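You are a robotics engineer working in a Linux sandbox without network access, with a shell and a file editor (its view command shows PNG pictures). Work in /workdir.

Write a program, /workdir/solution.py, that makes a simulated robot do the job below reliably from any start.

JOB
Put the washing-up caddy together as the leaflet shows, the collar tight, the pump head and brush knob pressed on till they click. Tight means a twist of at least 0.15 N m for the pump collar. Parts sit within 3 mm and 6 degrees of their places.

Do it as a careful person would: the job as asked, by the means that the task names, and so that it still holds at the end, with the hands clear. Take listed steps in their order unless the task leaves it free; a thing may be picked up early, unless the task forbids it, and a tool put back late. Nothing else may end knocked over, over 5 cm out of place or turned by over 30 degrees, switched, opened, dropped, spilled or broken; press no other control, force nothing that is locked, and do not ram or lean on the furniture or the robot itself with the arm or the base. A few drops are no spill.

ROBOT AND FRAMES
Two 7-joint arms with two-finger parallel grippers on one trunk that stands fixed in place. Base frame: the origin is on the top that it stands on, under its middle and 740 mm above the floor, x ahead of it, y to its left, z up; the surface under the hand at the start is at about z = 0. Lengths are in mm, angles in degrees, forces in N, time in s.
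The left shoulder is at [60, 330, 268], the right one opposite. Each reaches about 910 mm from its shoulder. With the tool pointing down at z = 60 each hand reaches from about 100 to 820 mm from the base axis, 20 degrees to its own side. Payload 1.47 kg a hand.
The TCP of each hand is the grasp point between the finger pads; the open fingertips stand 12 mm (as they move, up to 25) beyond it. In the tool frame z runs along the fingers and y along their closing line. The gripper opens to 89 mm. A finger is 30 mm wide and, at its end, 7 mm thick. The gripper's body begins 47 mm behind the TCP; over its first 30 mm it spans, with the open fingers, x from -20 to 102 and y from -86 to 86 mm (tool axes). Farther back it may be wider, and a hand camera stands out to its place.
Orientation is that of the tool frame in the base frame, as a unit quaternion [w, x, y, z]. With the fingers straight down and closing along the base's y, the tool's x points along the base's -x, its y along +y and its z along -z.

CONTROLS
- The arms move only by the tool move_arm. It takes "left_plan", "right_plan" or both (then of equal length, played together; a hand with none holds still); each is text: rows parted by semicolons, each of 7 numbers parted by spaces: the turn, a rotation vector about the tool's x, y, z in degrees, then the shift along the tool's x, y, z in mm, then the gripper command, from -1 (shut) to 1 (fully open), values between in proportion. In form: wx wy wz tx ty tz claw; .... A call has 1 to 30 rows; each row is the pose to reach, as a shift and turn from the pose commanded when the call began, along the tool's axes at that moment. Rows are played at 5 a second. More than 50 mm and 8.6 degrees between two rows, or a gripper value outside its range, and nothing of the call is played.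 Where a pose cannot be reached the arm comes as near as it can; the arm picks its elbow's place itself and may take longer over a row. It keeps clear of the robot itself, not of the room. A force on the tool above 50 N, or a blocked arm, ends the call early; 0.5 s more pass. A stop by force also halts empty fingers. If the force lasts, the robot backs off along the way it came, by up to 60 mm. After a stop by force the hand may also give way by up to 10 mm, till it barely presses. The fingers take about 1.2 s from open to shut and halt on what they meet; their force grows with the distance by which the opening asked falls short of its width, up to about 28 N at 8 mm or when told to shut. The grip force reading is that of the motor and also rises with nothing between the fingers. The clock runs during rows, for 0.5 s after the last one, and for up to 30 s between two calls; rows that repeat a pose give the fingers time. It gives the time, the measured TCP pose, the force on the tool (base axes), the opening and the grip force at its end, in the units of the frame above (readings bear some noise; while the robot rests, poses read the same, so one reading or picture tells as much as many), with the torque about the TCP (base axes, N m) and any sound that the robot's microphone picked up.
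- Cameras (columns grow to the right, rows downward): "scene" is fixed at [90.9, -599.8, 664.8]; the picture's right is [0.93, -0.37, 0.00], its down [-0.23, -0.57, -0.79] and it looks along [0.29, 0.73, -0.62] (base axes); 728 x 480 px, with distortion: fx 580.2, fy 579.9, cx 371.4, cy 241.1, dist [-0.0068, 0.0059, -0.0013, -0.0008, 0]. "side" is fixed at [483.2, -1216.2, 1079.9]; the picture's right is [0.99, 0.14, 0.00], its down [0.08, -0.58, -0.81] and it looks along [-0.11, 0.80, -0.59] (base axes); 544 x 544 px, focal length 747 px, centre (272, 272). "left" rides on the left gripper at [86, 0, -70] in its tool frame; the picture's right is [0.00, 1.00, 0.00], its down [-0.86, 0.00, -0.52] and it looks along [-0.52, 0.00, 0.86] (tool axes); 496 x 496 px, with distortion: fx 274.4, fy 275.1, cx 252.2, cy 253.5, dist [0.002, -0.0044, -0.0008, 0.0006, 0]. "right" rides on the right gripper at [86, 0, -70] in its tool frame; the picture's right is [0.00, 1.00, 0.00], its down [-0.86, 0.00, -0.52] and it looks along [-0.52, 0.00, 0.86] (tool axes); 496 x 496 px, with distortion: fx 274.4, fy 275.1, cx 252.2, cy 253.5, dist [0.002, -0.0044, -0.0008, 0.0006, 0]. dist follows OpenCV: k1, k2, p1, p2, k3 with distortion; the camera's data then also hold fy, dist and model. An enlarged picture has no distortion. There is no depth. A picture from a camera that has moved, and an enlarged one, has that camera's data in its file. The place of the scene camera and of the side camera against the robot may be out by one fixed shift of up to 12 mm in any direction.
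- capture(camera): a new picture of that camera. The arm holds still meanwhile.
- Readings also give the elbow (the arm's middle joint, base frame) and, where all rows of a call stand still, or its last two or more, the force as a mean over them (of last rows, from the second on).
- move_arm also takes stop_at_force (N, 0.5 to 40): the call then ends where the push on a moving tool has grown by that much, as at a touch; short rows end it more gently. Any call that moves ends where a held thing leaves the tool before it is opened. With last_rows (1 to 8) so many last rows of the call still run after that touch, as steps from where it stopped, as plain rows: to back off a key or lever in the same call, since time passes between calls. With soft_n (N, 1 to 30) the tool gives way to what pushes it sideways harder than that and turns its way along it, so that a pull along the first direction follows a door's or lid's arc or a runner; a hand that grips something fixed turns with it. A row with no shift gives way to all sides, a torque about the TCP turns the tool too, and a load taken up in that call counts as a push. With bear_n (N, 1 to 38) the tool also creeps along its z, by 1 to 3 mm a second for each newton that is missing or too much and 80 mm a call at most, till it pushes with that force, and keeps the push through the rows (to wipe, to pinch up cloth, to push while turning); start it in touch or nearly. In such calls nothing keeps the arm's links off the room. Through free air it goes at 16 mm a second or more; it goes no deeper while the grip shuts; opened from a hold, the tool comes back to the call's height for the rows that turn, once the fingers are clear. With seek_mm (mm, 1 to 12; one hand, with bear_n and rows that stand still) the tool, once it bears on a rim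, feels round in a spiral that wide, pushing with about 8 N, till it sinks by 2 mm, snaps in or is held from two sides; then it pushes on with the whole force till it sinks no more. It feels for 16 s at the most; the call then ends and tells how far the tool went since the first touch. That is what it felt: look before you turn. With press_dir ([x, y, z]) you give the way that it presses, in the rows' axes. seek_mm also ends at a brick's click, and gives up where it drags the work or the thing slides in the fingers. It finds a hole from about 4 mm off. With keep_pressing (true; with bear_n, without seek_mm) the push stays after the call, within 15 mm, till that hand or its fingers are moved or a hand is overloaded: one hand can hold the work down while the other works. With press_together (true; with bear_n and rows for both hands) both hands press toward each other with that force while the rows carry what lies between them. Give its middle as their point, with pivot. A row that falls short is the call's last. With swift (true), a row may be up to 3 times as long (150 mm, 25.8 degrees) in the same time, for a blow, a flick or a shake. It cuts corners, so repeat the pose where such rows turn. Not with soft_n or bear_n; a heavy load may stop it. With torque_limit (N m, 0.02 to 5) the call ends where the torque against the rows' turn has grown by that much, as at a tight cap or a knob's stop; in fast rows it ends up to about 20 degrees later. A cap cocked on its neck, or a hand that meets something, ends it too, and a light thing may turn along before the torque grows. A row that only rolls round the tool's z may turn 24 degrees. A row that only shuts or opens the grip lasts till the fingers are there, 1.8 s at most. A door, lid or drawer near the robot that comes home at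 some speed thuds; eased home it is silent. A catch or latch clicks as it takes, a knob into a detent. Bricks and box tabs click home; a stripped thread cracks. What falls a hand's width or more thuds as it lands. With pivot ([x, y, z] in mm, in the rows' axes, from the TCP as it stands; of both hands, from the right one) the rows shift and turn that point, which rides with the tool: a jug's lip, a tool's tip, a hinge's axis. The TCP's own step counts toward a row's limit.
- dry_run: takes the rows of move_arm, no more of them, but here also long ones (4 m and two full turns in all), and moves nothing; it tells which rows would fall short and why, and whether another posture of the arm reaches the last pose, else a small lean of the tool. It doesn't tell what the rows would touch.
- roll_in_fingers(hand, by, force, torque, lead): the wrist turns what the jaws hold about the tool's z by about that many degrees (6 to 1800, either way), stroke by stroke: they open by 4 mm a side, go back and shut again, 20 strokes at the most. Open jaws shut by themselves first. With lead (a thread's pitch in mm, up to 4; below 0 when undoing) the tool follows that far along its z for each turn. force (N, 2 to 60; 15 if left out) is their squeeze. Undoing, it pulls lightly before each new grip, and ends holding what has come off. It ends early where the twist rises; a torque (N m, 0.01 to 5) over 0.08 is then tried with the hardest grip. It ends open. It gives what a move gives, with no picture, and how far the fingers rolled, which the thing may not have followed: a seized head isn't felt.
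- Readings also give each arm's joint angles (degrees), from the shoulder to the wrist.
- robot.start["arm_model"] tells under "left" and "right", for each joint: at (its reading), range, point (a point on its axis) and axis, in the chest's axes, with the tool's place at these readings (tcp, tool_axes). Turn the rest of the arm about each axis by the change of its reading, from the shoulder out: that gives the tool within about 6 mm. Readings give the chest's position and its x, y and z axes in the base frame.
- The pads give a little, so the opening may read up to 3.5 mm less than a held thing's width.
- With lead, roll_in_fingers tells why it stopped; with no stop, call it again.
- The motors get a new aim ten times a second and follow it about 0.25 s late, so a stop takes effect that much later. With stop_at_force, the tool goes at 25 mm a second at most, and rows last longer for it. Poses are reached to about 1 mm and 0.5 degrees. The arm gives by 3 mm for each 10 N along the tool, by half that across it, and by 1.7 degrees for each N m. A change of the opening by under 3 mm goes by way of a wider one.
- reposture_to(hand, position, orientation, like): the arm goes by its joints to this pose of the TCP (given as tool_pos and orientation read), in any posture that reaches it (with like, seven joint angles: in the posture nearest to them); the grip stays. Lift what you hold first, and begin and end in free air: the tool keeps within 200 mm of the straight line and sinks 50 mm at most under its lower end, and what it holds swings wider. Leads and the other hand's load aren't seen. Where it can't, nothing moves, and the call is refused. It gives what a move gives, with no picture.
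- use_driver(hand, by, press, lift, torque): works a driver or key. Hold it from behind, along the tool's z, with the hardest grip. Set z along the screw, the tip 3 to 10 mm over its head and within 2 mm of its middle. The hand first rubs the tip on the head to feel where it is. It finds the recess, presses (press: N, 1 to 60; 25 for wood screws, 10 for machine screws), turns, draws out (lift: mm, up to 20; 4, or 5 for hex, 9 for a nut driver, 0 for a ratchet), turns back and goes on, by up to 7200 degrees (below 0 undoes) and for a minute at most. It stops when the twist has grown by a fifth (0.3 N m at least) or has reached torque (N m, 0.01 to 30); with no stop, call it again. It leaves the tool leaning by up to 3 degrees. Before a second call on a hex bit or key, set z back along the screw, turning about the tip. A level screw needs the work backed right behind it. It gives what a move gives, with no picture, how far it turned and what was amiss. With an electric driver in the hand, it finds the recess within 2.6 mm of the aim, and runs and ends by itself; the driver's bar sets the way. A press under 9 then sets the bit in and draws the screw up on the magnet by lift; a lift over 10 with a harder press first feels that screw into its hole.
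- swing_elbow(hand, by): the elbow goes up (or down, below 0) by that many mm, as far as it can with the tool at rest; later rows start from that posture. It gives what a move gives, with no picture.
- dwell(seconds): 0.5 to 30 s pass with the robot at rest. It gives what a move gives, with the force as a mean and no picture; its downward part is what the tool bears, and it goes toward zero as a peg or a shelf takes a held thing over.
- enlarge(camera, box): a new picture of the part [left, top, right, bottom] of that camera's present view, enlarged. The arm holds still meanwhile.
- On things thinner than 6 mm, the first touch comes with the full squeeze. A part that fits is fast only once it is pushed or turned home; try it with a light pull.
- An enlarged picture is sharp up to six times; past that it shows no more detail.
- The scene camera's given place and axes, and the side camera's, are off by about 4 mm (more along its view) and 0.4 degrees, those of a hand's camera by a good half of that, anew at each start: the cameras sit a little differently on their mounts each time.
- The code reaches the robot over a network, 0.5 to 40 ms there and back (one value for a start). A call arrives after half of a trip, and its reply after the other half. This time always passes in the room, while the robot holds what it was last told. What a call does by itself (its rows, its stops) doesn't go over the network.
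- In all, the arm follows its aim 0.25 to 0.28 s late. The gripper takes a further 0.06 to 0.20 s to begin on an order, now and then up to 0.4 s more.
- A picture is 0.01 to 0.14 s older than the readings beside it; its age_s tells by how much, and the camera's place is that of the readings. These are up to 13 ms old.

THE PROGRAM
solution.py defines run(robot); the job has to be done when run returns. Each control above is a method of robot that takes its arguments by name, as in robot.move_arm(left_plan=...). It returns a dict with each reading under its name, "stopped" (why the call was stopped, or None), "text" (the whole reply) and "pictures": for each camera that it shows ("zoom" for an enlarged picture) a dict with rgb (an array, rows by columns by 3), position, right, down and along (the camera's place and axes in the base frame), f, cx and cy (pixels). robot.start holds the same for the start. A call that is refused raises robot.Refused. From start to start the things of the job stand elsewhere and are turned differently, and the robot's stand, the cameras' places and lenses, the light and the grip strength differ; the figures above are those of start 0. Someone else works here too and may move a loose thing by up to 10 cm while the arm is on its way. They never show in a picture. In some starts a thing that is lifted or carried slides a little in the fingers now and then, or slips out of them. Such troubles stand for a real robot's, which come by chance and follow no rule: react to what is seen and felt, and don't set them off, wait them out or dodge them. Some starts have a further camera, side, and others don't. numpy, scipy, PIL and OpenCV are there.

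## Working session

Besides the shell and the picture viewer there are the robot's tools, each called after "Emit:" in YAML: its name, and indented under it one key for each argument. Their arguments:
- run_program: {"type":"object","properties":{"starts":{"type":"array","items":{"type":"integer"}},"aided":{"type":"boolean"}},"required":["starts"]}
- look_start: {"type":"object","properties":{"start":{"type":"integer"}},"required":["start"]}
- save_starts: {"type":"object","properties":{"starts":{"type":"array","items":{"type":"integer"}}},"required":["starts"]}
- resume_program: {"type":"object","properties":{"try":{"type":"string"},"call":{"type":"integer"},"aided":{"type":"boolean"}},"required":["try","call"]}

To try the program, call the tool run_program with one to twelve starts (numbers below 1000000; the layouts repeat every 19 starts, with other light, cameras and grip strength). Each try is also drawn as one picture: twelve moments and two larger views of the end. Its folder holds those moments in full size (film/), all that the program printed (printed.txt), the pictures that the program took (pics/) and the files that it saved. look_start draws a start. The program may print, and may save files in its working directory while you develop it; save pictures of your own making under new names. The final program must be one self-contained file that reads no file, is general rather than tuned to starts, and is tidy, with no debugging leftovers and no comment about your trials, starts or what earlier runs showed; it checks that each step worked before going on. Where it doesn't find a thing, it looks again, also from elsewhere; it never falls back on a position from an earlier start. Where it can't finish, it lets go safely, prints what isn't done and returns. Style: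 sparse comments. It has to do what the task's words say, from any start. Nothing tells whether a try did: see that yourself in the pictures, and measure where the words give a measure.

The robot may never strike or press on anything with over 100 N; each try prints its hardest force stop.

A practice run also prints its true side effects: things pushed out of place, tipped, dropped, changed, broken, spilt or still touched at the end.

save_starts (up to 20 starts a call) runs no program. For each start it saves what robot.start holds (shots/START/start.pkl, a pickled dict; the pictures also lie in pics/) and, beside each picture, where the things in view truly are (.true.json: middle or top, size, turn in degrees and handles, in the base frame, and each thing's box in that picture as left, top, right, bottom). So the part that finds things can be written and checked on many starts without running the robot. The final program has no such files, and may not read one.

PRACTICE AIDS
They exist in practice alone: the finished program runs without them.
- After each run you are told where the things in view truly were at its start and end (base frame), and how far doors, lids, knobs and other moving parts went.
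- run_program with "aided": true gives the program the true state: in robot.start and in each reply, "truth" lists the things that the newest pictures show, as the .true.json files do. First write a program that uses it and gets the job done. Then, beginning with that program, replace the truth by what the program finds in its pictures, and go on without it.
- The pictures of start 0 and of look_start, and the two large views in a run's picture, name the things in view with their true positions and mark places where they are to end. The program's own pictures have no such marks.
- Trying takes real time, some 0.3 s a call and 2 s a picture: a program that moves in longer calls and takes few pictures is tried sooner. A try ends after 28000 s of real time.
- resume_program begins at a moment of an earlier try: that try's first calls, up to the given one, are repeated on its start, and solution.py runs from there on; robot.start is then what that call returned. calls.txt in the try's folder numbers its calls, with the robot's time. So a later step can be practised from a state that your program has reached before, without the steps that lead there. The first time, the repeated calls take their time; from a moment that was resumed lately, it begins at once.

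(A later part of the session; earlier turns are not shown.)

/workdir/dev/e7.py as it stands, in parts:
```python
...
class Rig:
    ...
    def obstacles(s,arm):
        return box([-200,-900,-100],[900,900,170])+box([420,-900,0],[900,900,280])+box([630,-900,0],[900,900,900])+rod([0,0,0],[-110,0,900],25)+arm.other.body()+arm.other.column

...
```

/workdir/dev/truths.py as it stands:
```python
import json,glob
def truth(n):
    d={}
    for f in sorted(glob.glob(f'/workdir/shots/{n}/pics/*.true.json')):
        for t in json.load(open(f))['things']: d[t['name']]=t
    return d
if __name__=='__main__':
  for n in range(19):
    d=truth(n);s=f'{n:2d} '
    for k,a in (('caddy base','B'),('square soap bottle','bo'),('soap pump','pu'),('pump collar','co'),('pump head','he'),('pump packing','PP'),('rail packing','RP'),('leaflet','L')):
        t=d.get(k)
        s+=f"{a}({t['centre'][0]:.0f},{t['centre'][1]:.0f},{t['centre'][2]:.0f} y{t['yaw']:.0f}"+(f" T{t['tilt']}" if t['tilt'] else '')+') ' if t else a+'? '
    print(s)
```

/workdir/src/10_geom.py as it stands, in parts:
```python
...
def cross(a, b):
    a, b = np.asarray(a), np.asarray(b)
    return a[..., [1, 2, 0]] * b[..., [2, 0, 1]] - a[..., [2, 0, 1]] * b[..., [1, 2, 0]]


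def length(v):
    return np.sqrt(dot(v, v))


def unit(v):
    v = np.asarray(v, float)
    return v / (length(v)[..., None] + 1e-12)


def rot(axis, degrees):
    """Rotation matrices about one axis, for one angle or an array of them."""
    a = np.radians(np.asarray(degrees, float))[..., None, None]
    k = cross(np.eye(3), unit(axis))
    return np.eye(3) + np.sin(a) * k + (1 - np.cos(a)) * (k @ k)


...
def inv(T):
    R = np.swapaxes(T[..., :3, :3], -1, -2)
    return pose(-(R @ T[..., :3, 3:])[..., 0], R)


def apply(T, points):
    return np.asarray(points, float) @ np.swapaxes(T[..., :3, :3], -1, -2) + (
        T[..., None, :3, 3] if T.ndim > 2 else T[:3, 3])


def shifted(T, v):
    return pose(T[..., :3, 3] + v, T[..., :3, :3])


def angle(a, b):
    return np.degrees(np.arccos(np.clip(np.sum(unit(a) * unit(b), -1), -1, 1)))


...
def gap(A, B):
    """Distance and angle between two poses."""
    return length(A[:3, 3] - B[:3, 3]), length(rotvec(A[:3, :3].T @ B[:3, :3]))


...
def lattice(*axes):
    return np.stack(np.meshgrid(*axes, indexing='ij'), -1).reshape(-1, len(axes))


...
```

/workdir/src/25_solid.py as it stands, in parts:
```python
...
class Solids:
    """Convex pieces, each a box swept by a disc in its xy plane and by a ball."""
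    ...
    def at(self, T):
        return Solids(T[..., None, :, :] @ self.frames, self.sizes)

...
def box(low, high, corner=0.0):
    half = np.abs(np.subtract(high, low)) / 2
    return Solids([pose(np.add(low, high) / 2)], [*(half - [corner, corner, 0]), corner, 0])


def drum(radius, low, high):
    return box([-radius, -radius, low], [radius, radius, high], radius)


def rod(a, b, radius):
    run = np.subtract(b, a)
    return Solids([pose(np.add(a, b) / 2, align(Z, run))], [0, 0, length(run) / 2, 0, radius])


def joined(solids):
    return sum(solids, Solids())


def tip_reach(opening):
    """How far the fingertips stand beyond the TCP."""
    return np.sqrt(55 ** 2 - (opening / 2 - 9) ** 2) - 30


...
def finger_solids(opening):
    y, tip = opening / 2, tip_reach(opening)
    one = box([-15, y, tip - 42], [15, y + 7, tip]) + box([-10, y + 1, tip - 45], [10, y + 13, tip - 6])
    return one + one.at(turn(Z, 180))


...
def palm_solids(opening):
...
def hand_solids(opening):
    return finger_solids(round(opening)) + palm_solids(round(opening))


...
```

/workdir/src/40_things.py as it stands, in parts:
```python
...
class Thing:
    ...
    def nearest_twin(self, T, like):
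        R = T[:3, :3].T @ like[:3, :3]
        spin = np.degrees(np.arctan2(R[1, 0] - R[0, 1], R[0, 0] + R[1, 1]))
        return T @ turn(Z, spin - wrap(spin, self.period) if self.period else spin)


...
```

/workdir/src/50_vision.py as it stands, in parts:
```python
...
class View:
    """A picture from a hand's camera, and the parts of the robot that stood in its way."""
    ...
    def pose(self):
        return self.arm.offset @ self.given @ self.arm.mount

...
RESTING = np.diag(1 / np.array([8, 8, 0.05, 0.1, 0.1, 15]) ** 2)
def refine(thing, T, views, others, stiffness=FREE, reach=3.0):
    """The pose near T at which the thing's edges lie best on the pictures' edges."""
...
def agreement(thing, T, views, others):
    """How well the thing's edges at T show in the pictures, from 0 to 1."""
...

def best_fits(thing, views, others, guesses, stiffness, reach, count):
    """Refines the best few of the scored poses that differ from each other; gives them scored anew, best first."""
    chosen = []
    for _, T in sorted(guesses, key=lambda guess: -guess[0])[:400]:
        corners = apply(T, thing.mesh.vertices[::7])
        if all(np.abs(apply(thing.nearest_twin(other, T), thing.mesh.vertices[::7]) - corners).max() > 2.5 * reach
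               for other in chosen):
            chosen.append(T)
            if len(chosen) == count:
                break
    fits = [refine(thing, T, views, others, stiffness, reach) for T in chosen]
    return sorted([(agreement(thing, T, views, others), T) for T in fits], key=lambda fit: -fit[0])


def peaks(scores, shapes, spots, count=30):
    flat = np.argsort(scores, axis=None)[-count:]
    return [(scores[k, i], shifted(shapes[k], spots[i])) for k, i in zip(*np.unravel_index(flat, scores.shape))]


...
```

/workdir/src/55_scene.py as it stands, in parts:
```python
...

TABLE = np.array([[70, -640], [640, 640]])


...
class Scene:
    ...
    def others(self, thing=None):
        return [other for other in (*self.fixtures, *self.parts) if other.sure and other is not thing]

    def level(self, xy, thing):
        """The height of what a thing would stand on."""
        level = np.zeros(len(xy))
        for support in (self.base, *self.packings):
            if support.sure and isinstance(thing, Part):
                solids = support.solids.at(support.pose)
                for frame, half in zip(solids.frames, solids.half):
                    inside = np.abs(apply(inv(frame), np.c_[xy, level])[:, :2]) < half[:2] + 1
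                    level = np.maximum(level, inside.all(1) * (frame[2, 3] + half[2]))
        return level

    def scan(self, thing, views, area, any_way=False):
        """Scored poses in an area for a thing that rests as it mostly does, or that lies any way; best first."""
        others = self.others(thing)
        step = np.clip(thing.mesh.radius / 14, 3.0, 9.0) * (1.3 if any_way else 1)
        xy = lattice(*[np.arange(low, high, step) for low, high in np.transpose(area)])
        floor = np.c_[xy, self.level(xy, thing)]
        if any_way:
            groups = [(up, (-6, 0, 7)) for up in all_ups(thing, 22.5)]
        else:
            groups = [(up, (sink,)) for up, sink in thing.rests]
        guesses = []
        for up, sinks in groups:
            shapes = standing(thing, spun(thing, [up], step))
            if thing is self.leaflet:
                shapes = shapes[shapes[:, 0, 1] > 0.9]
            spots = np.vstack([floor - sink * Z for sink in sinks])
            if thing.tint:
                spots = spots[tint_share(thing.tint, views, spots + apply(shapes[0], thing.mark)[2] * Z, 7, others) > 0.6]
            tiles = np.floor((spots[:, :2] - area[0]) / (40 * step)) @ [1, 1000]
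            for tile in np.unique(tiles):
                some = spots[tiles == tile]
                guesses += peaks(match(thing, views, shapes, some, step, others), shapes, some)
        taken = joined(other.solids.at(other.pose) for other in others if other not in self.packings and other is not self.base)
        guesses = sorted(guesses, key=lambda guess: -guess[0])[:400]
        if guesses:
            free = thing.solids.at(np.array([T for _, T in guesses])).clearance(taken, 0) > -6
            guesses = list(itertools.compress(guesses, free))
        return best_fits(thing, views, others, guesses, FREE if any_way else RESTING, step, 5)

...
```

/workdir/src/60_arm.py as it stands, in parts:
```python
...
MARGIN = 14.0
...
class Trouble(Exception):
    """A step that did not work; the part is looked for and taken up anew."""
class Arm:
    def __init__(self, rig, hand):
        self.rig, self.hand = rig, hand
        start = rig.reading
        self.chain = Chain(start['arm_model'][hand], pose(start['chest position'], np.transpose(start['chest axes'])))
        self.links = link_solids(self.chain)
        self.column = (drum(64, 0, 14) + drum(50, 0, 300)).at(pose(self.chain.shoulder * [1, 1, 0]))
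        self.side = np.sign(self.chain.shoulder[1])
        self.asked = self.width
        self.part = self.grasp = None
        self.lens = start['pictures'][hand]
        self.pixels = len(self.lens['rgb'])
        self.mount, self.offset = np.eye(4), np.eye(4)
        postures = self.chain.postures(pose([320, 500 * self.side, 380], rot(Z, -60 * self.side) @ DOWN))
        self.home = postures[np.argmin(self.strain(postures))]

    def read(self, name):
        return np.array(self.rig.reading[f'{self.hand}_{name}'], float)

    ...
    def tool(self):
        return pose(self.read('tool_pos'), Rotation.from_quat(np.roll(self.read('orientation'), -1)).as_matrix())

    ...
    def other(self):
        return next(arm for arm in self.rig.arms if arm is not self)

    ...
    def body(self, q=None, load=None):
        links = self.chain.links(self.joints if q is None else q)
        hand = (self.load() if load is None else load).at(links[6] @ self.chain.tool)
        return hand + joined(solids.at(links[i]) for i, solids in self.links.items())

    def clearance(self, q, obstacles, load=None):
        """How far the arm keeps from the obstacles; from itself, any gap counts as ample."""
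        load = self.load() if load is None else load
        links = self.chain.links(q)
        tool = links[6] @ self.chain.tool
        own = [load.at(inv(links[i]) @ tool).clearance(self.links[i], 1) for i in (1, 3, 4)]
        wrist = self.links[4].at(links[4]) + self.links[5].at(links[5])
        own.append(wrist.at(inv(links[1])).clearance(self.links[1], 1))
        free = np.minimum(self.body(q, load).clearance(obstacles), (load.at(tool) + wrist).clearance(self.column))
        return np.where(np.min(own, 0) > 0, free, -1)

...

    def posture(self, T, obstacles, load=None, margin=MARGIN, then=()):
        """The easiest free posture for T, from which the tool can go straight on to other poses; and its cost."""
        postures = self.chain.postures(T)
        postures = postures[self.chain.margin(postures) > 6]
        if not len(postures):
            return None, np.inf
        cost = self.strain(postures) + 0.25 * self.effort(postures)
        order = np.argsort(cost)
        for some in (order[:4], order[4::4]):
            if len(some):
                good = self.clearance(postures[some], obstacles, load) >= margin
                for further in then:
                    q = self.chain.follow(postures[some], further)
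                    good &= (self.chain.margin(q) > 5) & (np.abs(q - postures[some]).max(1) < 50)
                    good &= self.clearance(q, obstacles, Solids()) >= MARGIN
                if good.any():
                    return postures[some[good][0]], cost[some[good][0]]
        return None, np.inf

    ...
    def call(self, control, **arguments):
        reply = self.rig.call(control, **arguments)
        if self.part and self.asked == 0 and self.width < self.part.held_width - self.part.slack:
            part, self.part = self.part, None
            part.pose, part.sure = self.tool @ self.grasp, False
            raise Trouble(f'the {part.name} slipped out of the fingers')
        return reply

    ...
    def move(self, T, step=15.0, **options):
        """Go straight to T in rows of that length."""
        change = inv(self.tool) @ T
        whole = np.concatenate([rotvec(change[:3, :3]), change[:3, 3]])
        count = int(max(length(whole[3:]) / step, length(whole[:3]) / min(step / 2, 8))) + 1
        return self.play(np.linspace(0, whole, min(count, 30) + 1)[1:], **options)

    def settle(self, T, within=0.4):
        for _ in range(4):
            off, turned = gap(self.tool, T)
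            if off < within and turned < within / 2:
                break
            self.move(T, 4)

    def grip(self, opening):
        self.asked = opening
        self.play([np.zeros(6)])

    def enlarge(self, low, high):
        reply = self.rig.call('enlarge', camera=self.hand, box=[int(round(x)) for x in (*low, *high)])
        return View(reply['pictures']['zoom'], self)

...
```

```bash
cd /workdir && python - <<'E'
s=open('src/50_vision.py').read()
a=s.index("def best_fits");b=s.index("def peaks")
s=s[:a]+'''def best_fits(thing, views, others, guesses, stiffness, reach, count):
    """Refines the best few of the scored poses, unlike ones and four a place at most; gives them scored anew."""
    chosen, corners = [], thing.mesh.vertices[::7]
    for _, T in sorted(guesses, key=lambda guess: -guess[0]):
        apart = [np.abs(apply(thing.nearest_twin(other, T) - T, corners)).max() for other in chosen]
        beside = sum(length(apply(other - T, thing.mesh.middle)) < thing.mesh.radius for other in chosen)
        if min(apart, default=np.inf) > 2 * reach and beside < 4:
            chosen.append(T)
            if len(chosen) == count:
                break
    fits = [refine(thing, T, views, others, stiffness, reach) for T in chosen]
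    return sorted([(agreement(thing, T, views, others), T) for T in fits], key=lambda fit: -fit[0])


'''+s[b:]
open('src/50_vision.py','w').write(s)
s=open('src/55_scene.py').read()
s=s.replace("FREE if any_way else RESTING, step, 5)","FREE if any_way else RESTING, step, 9)").replace("[:400]","[:600]")
s=s.replace('''    def level(self, xy, thing):''','''    def solids(self, *but):
        return joined(other.solids.at(other.pose) for other in self.others() if other not in but)

    def ceiling(self, *but):
        """The room that things may take up whose places are not known."""
        unknown = [2 * thing.mesh.radius for thing in (*self.fixtures, *self.parts) if not thing.sure and thing not in but]
        solids = box([0, -900, 0], [900, 900, min(35 + max(unknown), 150)]) if unknown else Solids()
        if self.leaflet.sure:
            return solids + box([self.leaflet.pose[0, 3] + 96, -900, 0], [1200, 900, 1200])
        return solids + box([420, -900, 0], [1200, 900, 280]) + box([630, -900, 0], [1200, 900, 1200])

    def move_base(self, T):
        change = T @ inv(self.base.pose)
        for thing in [self.base] + [part for part in self.parts if part.fitted]:
            thing.pose = change @ thing.pose

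    def seat(self, part):
        """Where a part is to go, given how its parent stands."""
        T = self.base.pose @ part.seat
        if part.parent is not self.base:
            T[:2, 3] = part.parent.pose[:2, 3]
        return T

    def level(self, xy, thing):''')
s=s.replace('''        taken = joined(other.solids.at(other.pose) for other in others if other not in self.packings and other is not self.base)
''','''        taken = self.solids(thing, self.base, *self.packings)
''')
s=s.replace('''TABLE = np.array([[70, -640], [640, 640]])
''','''TABLE = np.array([[40, -640], [640, 640]])
TOP = box([-400, -900, -200], [1200, 900, 0])
STAND = (rod([0, 0, 0], [-110, 0, 900], 25) + drum(50, 0, 45) + box([-95, -30, 0], [70, 30, 112])
         + box([-400, 730, 0], [1200, 900, 1200]) + box([-400, -900, 0], [1200, -730, 1200]))
''')
open('src/55_scene.py','w').write(s)

s=open('src/60_arm.py').read()
s=s.replace('''        self.part = self.grasp = None
''','''        self.part = self.grasp = self.held_width = self.table_colour = None
''')
s=s.replace('''        if self.part and self.asked == 0 and self.width < self.part.held_width - self.part.slack:
            part, self.part = self.part, None
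            part.pose, part.sure = self.tool @ self.grasp, False
            raise Trouble(f'the {part.name} slipped out of the fingers')
''','''        self.rig.check_holds()
''')
s=s.replace('''    def settle(self''','''    def go(self, T, step=15.0, **options):
        reply = self.move(T, step, **options)
        if gap(self.tool, T)[0] > 6:
            raise Trouble(f'the {self.hand} hand stopped short: {reply["stopped"]}')

    def settle(self''')
s=s.replace('''        return View(reply['pictures']['zoom'], self)''','''        return View(reply['pictures']['zoom'], self, self.blinds() + self.other.blinds() + STAND)''')
s=s.replace('''    def clearance(self, q''','''    def blinds(self):
        return self.body(load=Solids()) + hand_solids(self.width).at(self.tool) + self.column

    def clearance(self, q''')
s=s.replace('''    def enlarge(self''','''    def let_go(self, opening):
        """Open the fingers; gives the part that they held."""
        part, self.part = self.part, None
        part.pose = self.tool @ self.grasp
        self.grip(opening)
        return part

    def enlarge(self''')
open('src/60_arm.py','w').write(s)
E
cat > src/65_plan.py <<'E'


# ---------------------------------------------------------------- choosing grasps

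Grasp = collections.namedtuple('Grasp', 'tool width cost')
Reach = collections.namedtuple('Reach', 'arm grasp opening before posture cost')
STANDOFF = 70.0


def backed(T, by):
    """Tool poses drawn back along the fingers."""
    return T @ pose(-np.multiply.outer(by, Z))


@functools.lru_cache(None)
def grasps(part):
    """Ways to hold a part, best first, as the tool's pose in the part's frame; twins are left out."""
    found = []
    for rank, (width, a, b, closings) in enumerate(part.holds):
        line, tip, turns = np.linspace(a, b, 25), tip_reach(width), []
        for y in closings:
            z = unit(y[2] * y - Z + 1e-6 * X)
            turns.append(np.transpose([cross(y, z), y, z]) @ rot(Y, np.arange(-165, 181, 15)))
        places = lattice([0, -6, 6, -11, 11], [0], tip - np.array([-1, 1, 2.5, 4, 5.5, 7, 10, 14, 18]))
        tools = (pose(line[12], np.concatenate(turns))[:, None] @ pose(-places)).reshape(-1, 4, 4)
        touch = apply(inv(tools), line)
        on_pad = (np.abs(touch[..., 0]) < 14) & (touch[..., 2] < tip - 0.5) & (touch[..., 2] > tip - 32)
        span = length(line[0] - line[-1])
        overlap = on_pad.mean(1) * span
        side, _, height = (touch * on_pad[..., None]).sum(1).T / np.maximum(on_pad.sum(1), 1)
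        cost = (15 * rank + 0.7 * angle(tools[:, :3, 2], -Z) + 40 * np.maximum(1 - overlap / min(span, 20), 0)
                + 1.5 * np.abs(side) + 4 * np.maximum(7 - (tip - height), 0) + 0.3 * np.maximum(tip - height - 12, 0))
        good = np.flatnonzero((overlap > 5) & (tip - height > 2))
        good = good[finger_solids(round(width + 1.6)).at(backed(tools[good], -0.8)).clearance(part.solids, 1) > 0]
        good = good[palm_solids(round(width)).at(tools[good]).clearance(part.solids, 4) > 3]
        found += [Grasp(tools[k], width, cost[k]) for k in good]
    return sorted(found, key=lambda grasp: grasp.cost)


def way_in(tools, opening, obstacles):
    """The clearance of the open hand as it comes to each of these poses along its fingers."""
    way = backed(tools[:, None], np.array([0, 8, 20, 35, 50, STANDOFF]))
    return hand_solids(opening).at(way).clearance(obstacles, 10).min(1)


def headroom(load, T, obstacles):
    """The first pose straight over T at which the load is well clear."""
    poses = shifted(T, np.arange(20, 260, 12)[:, None] * Z)
    return poses[np.argmax(load.at(poses).clearance(obstacles, MARGIN + 4) > MARGIN + 3)]


class Planner:
    """Finds ways to take a part up, to pass it from hand to hand and to set it down."""

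    def __init__(self, rig, part, goals):
        self.arms, self.part, self.goals = rig.arms, part, goals
        self.things = TOP + STAND + rig.scene.solids(part) + joined(arm.column for arm in self.arms)
        self.cloths = rig.scene.cloths
        self.room = {arm: rig.obstacles(arm, arm.other.home, part) for arm in self.arms}

    def picks(self, grasp, arms):
        """The best way for each arm to take the part where it lies."""
        tools = self.part.pose @ self.part.twins @ grasp.tool
        tools = tools[tools[:, 2, 2] < -0.25]
        tools = tools[hand_solids(grasp.width).at(tools).clearance(self.things, 2) > 1.2]
        lying = self.part.solids.at(self.part.pose)
        options = []
        for play in (14, 7):
            opening = min(grasp.width + play, 89)
            free = tools[way_in(tools, opening, self.things + lying) > 1.2]
            over = hand_solids(opening).at(shifted(free, 7 * Z))
            costs = (14 - play + 4 * (8 - over.clearance(self.things, 8)) + np.minimum(40, 4 * (5 - over.clearance(self.cloths, 5)))
                     + 0.2 * angle(free[:, :3, 2], -Z))
            options += [(cost, T, opening) for cost, T in zip(costs, free)]
        found = []
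        for arm in arms:
            reaches = []
            for cost, T, opening in sorted(options, key=lambda option: option[0] + arm.bother(option[1])):
                before = backed(T, STANDOFF)
                q, strain = arm.posture(before, self.room[arm] + lying, hand_solids(opening), then=[T, shifted(T, 45 * Z)])
                if q is not None:
                    held = Grasp(inv(self.part.pose) @ T, grasp.width, grasp.cost)
                    reaches.append(Reach(arm, held, opening, before, q, cost + 0.4 * strain))
                    if len(reaches) == 3:
                        break
            found += sorted(reaches, key=lambda reach: reach.cost)[:1]
        return found

    def placing(self, arm, grasp):
        """The best way for an arm to bring the part, held so, to one of the goals."""
        tools = self.goals @ grasp.tool
        tools = tools[tools[:, 2, 2] < 0.3]
        tools = tools[hand_solids(grasp.width).at(tools).clearance(self.things, 3) > 2]
        opening = min(grasp.width + 10, 89)
        down = hand_solids(grasp.width).at(shifted(tools[:, None], np.arange(0, self.part.entry + 30, 10)[:, None] * Z))
        room = np.minimum(way_in(tools, opening, self.things), down.clearance(self.things, 10).min(1))
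        load = hand_solids(grasp.width) + self.part.solids.at(inv(grasp.tool))
        reaches = []
        for cost, T in sorted(zip(5 * np.maximum(7 - room[room > 2], 0), tools[room > 2]),
                              key=lambda option: option[0] + arm.bother(option[1])):
            before = headroom(load, T, self.things)
            q, strain = arm.posture(before, self.room[arm], load, then=[T, backed(T, STANDOFF)])
            if q is not None:
                reaches.append(Reach(arm, Grasp(T, grasp.width, grasp.cost), opening, before, q, cost + 0.4 * strain))
                if len(reaches) == 3:
                    break
        return min(reaches, key=lambda reach: reach.cost, default=None)

    def direct(self):
        """The best pick from which the same hand can go on to the goal."""
        best, least = None, np.inf
        for grasp in grasps(self.part):
            if grasp.cost + 50 > least:
                break
            if self.sets_down(grasp):
                for pick in self.picks(grasp, self.arms):
                    placing = self.placing(pick.arm, grasp)
                    if placing and grasp.cost + pick.cost + placing.cost < least:
                        best, least = pick, grasp.cost + pick.cost + placing.cost
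        return best

    def sets_down(self, grasp):
        tools = self.goals @ grasp.tool
        return (hand_solids(grasp.width).at(tools[tools[:, 2, 2] < 0.3]).clearance(self.things, 3) > 2).any()

    @functools.lru_cache(4)
    def takings(self, arm):
        """Some good grasps with which an arm can bring the part to the goal."""
        found = []
        for grasp in grasps(self.part)[:1500]:
            if self.sets_down(grasp) and sum(gap(grasp.tool, other.tool)[1] < 5 for other in found) < 5:
                placing = self.placing(arm, grasp)
                if placing:
                    found.append(grasp._replace(cost=grasp.cost + placing.cost))
                    if len(found) == 60:
                        break
        return sorted(found, key=lambda grasp: grasp.cost)

    def partners(self, giver, held):
        """Grasps for the other hand that keep clear of the one that holds the part, best first."""
        holder = hand_solids(held.width).at(held.tool)
        for grasp in self.takings(giver.other):
            tools = self.part.twins @ grasp.tool
            tools = tools[finger_solids(round(grasp.width)).at(tools).clearance(holder, 3) > 1.8]
            opening = min(grasp.width + 14, 89)
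            tools = tools[way_in(tools, opening, holder) > 1.8]
            tools = tools[hand_solids(held.width + 14).at(backed(held.tool, np.arange(0, 60, 10)))
                          .at(inv(tools)[:, None]).clearance(hand_solids(grasp.width), 3).min(1) > 1.8]
            for T in tools[np.argsort(-hand_solids(opening).at(backed(tools, 5)).clearance(holder))][:4]:
                yield grasp._replace(tool=T)

    def indirect(self):
        """The best pick after which the part can be passed to the other hand."""
        best, least = None, np.inf
        for grasp in sorted(grasps(self.part), key=self.firmness):
            if self.firmness(grasp) + 70 > least:
                break
            for pick in self.picks(grasp, self.arms):
                partner = next(self.partners(pick.arm, pick.grasp), None)
                if partner and self.firmness(grasp) + pick.cost + partner.cost < least:
                    best, least = pick, self.firmness(grasp) + pick.cost + partner.cost
        return best

    @staticmethod
    def firmness(grasp):
        return grasp.cost - 0.7 * angle(grasp.tool[:3, 2], -Z)

    def meeting(self, giver, held):
        """Where the hands can meet: the giver's posture there, and the way of the other hand to the part."""
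        taker, load = giver.other, giver.load()
        for partner in itertools.islice(self.partners(giver, held), 6):
            a, b = held.tool[:3, 2], partner.tool[:3, 2]
            across = unit(a - b)
            under = unit(cross(cross(across, a + b - 0.01 * held.tool[:3, 0]), across))
            upright = np.array([-giver.side * Y, -Z, giver.side * X]).T @ np.array([across, under, cross(across, under)])
            opening, meetings = min(partner.width + 14, 89), []
            for z, x, yaw, roll in itertools.product((190, 250, 320), (300, 230), (0, 25, -25), (0, 45, -45, 90, -90, 135, -135, 180)):
                R = rot(Z, yaw) @ rot(Y, roll) @ upright
                T = pose([x, 0, z] - R @ self.part.mesh.middle, R)
                giving, taking = T @ held.tool, T @ partner.tool
                q, strain = giver.posture(giving, self.room[giver], load, then=[backed(giving, 60)])
                if q is not None:
                    before = backed(taking, STANDOFF)
                    p, more = taker.posture(before, self.room[taker] + giver.body(q), hand_solids(opening), then=[taking])
                    if p is not None:
                        meetings.append((q, Reach(taker, partner, opening, before, p, strain + more + 0.3 * z)))
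                        if len(meetings) == 4:
                            break
            if meetings:
                return min(meetings, key=lambda meeting: meeting[1].cost)
        return None, None
E
python - <<'E'
s=open('/workdir/src/60_arm.py').read()
s=s.replace('''    def posture(self''','''    def bother(self, T):
        """A quick guess at how awkward a tool pose is."""
        outward = unit((T[:3, 3] - self.chain.shoulder) * [1, 1, 0])
        return 0.15 * angle(T[:3, 0], -outward) + 0.1 * angle(T[:3, 2], outward - 2 * Z)

    def posture(self''')
open('/workdir/src/60_arm.py','w').write(s)
E
```

```text
(no output)
```

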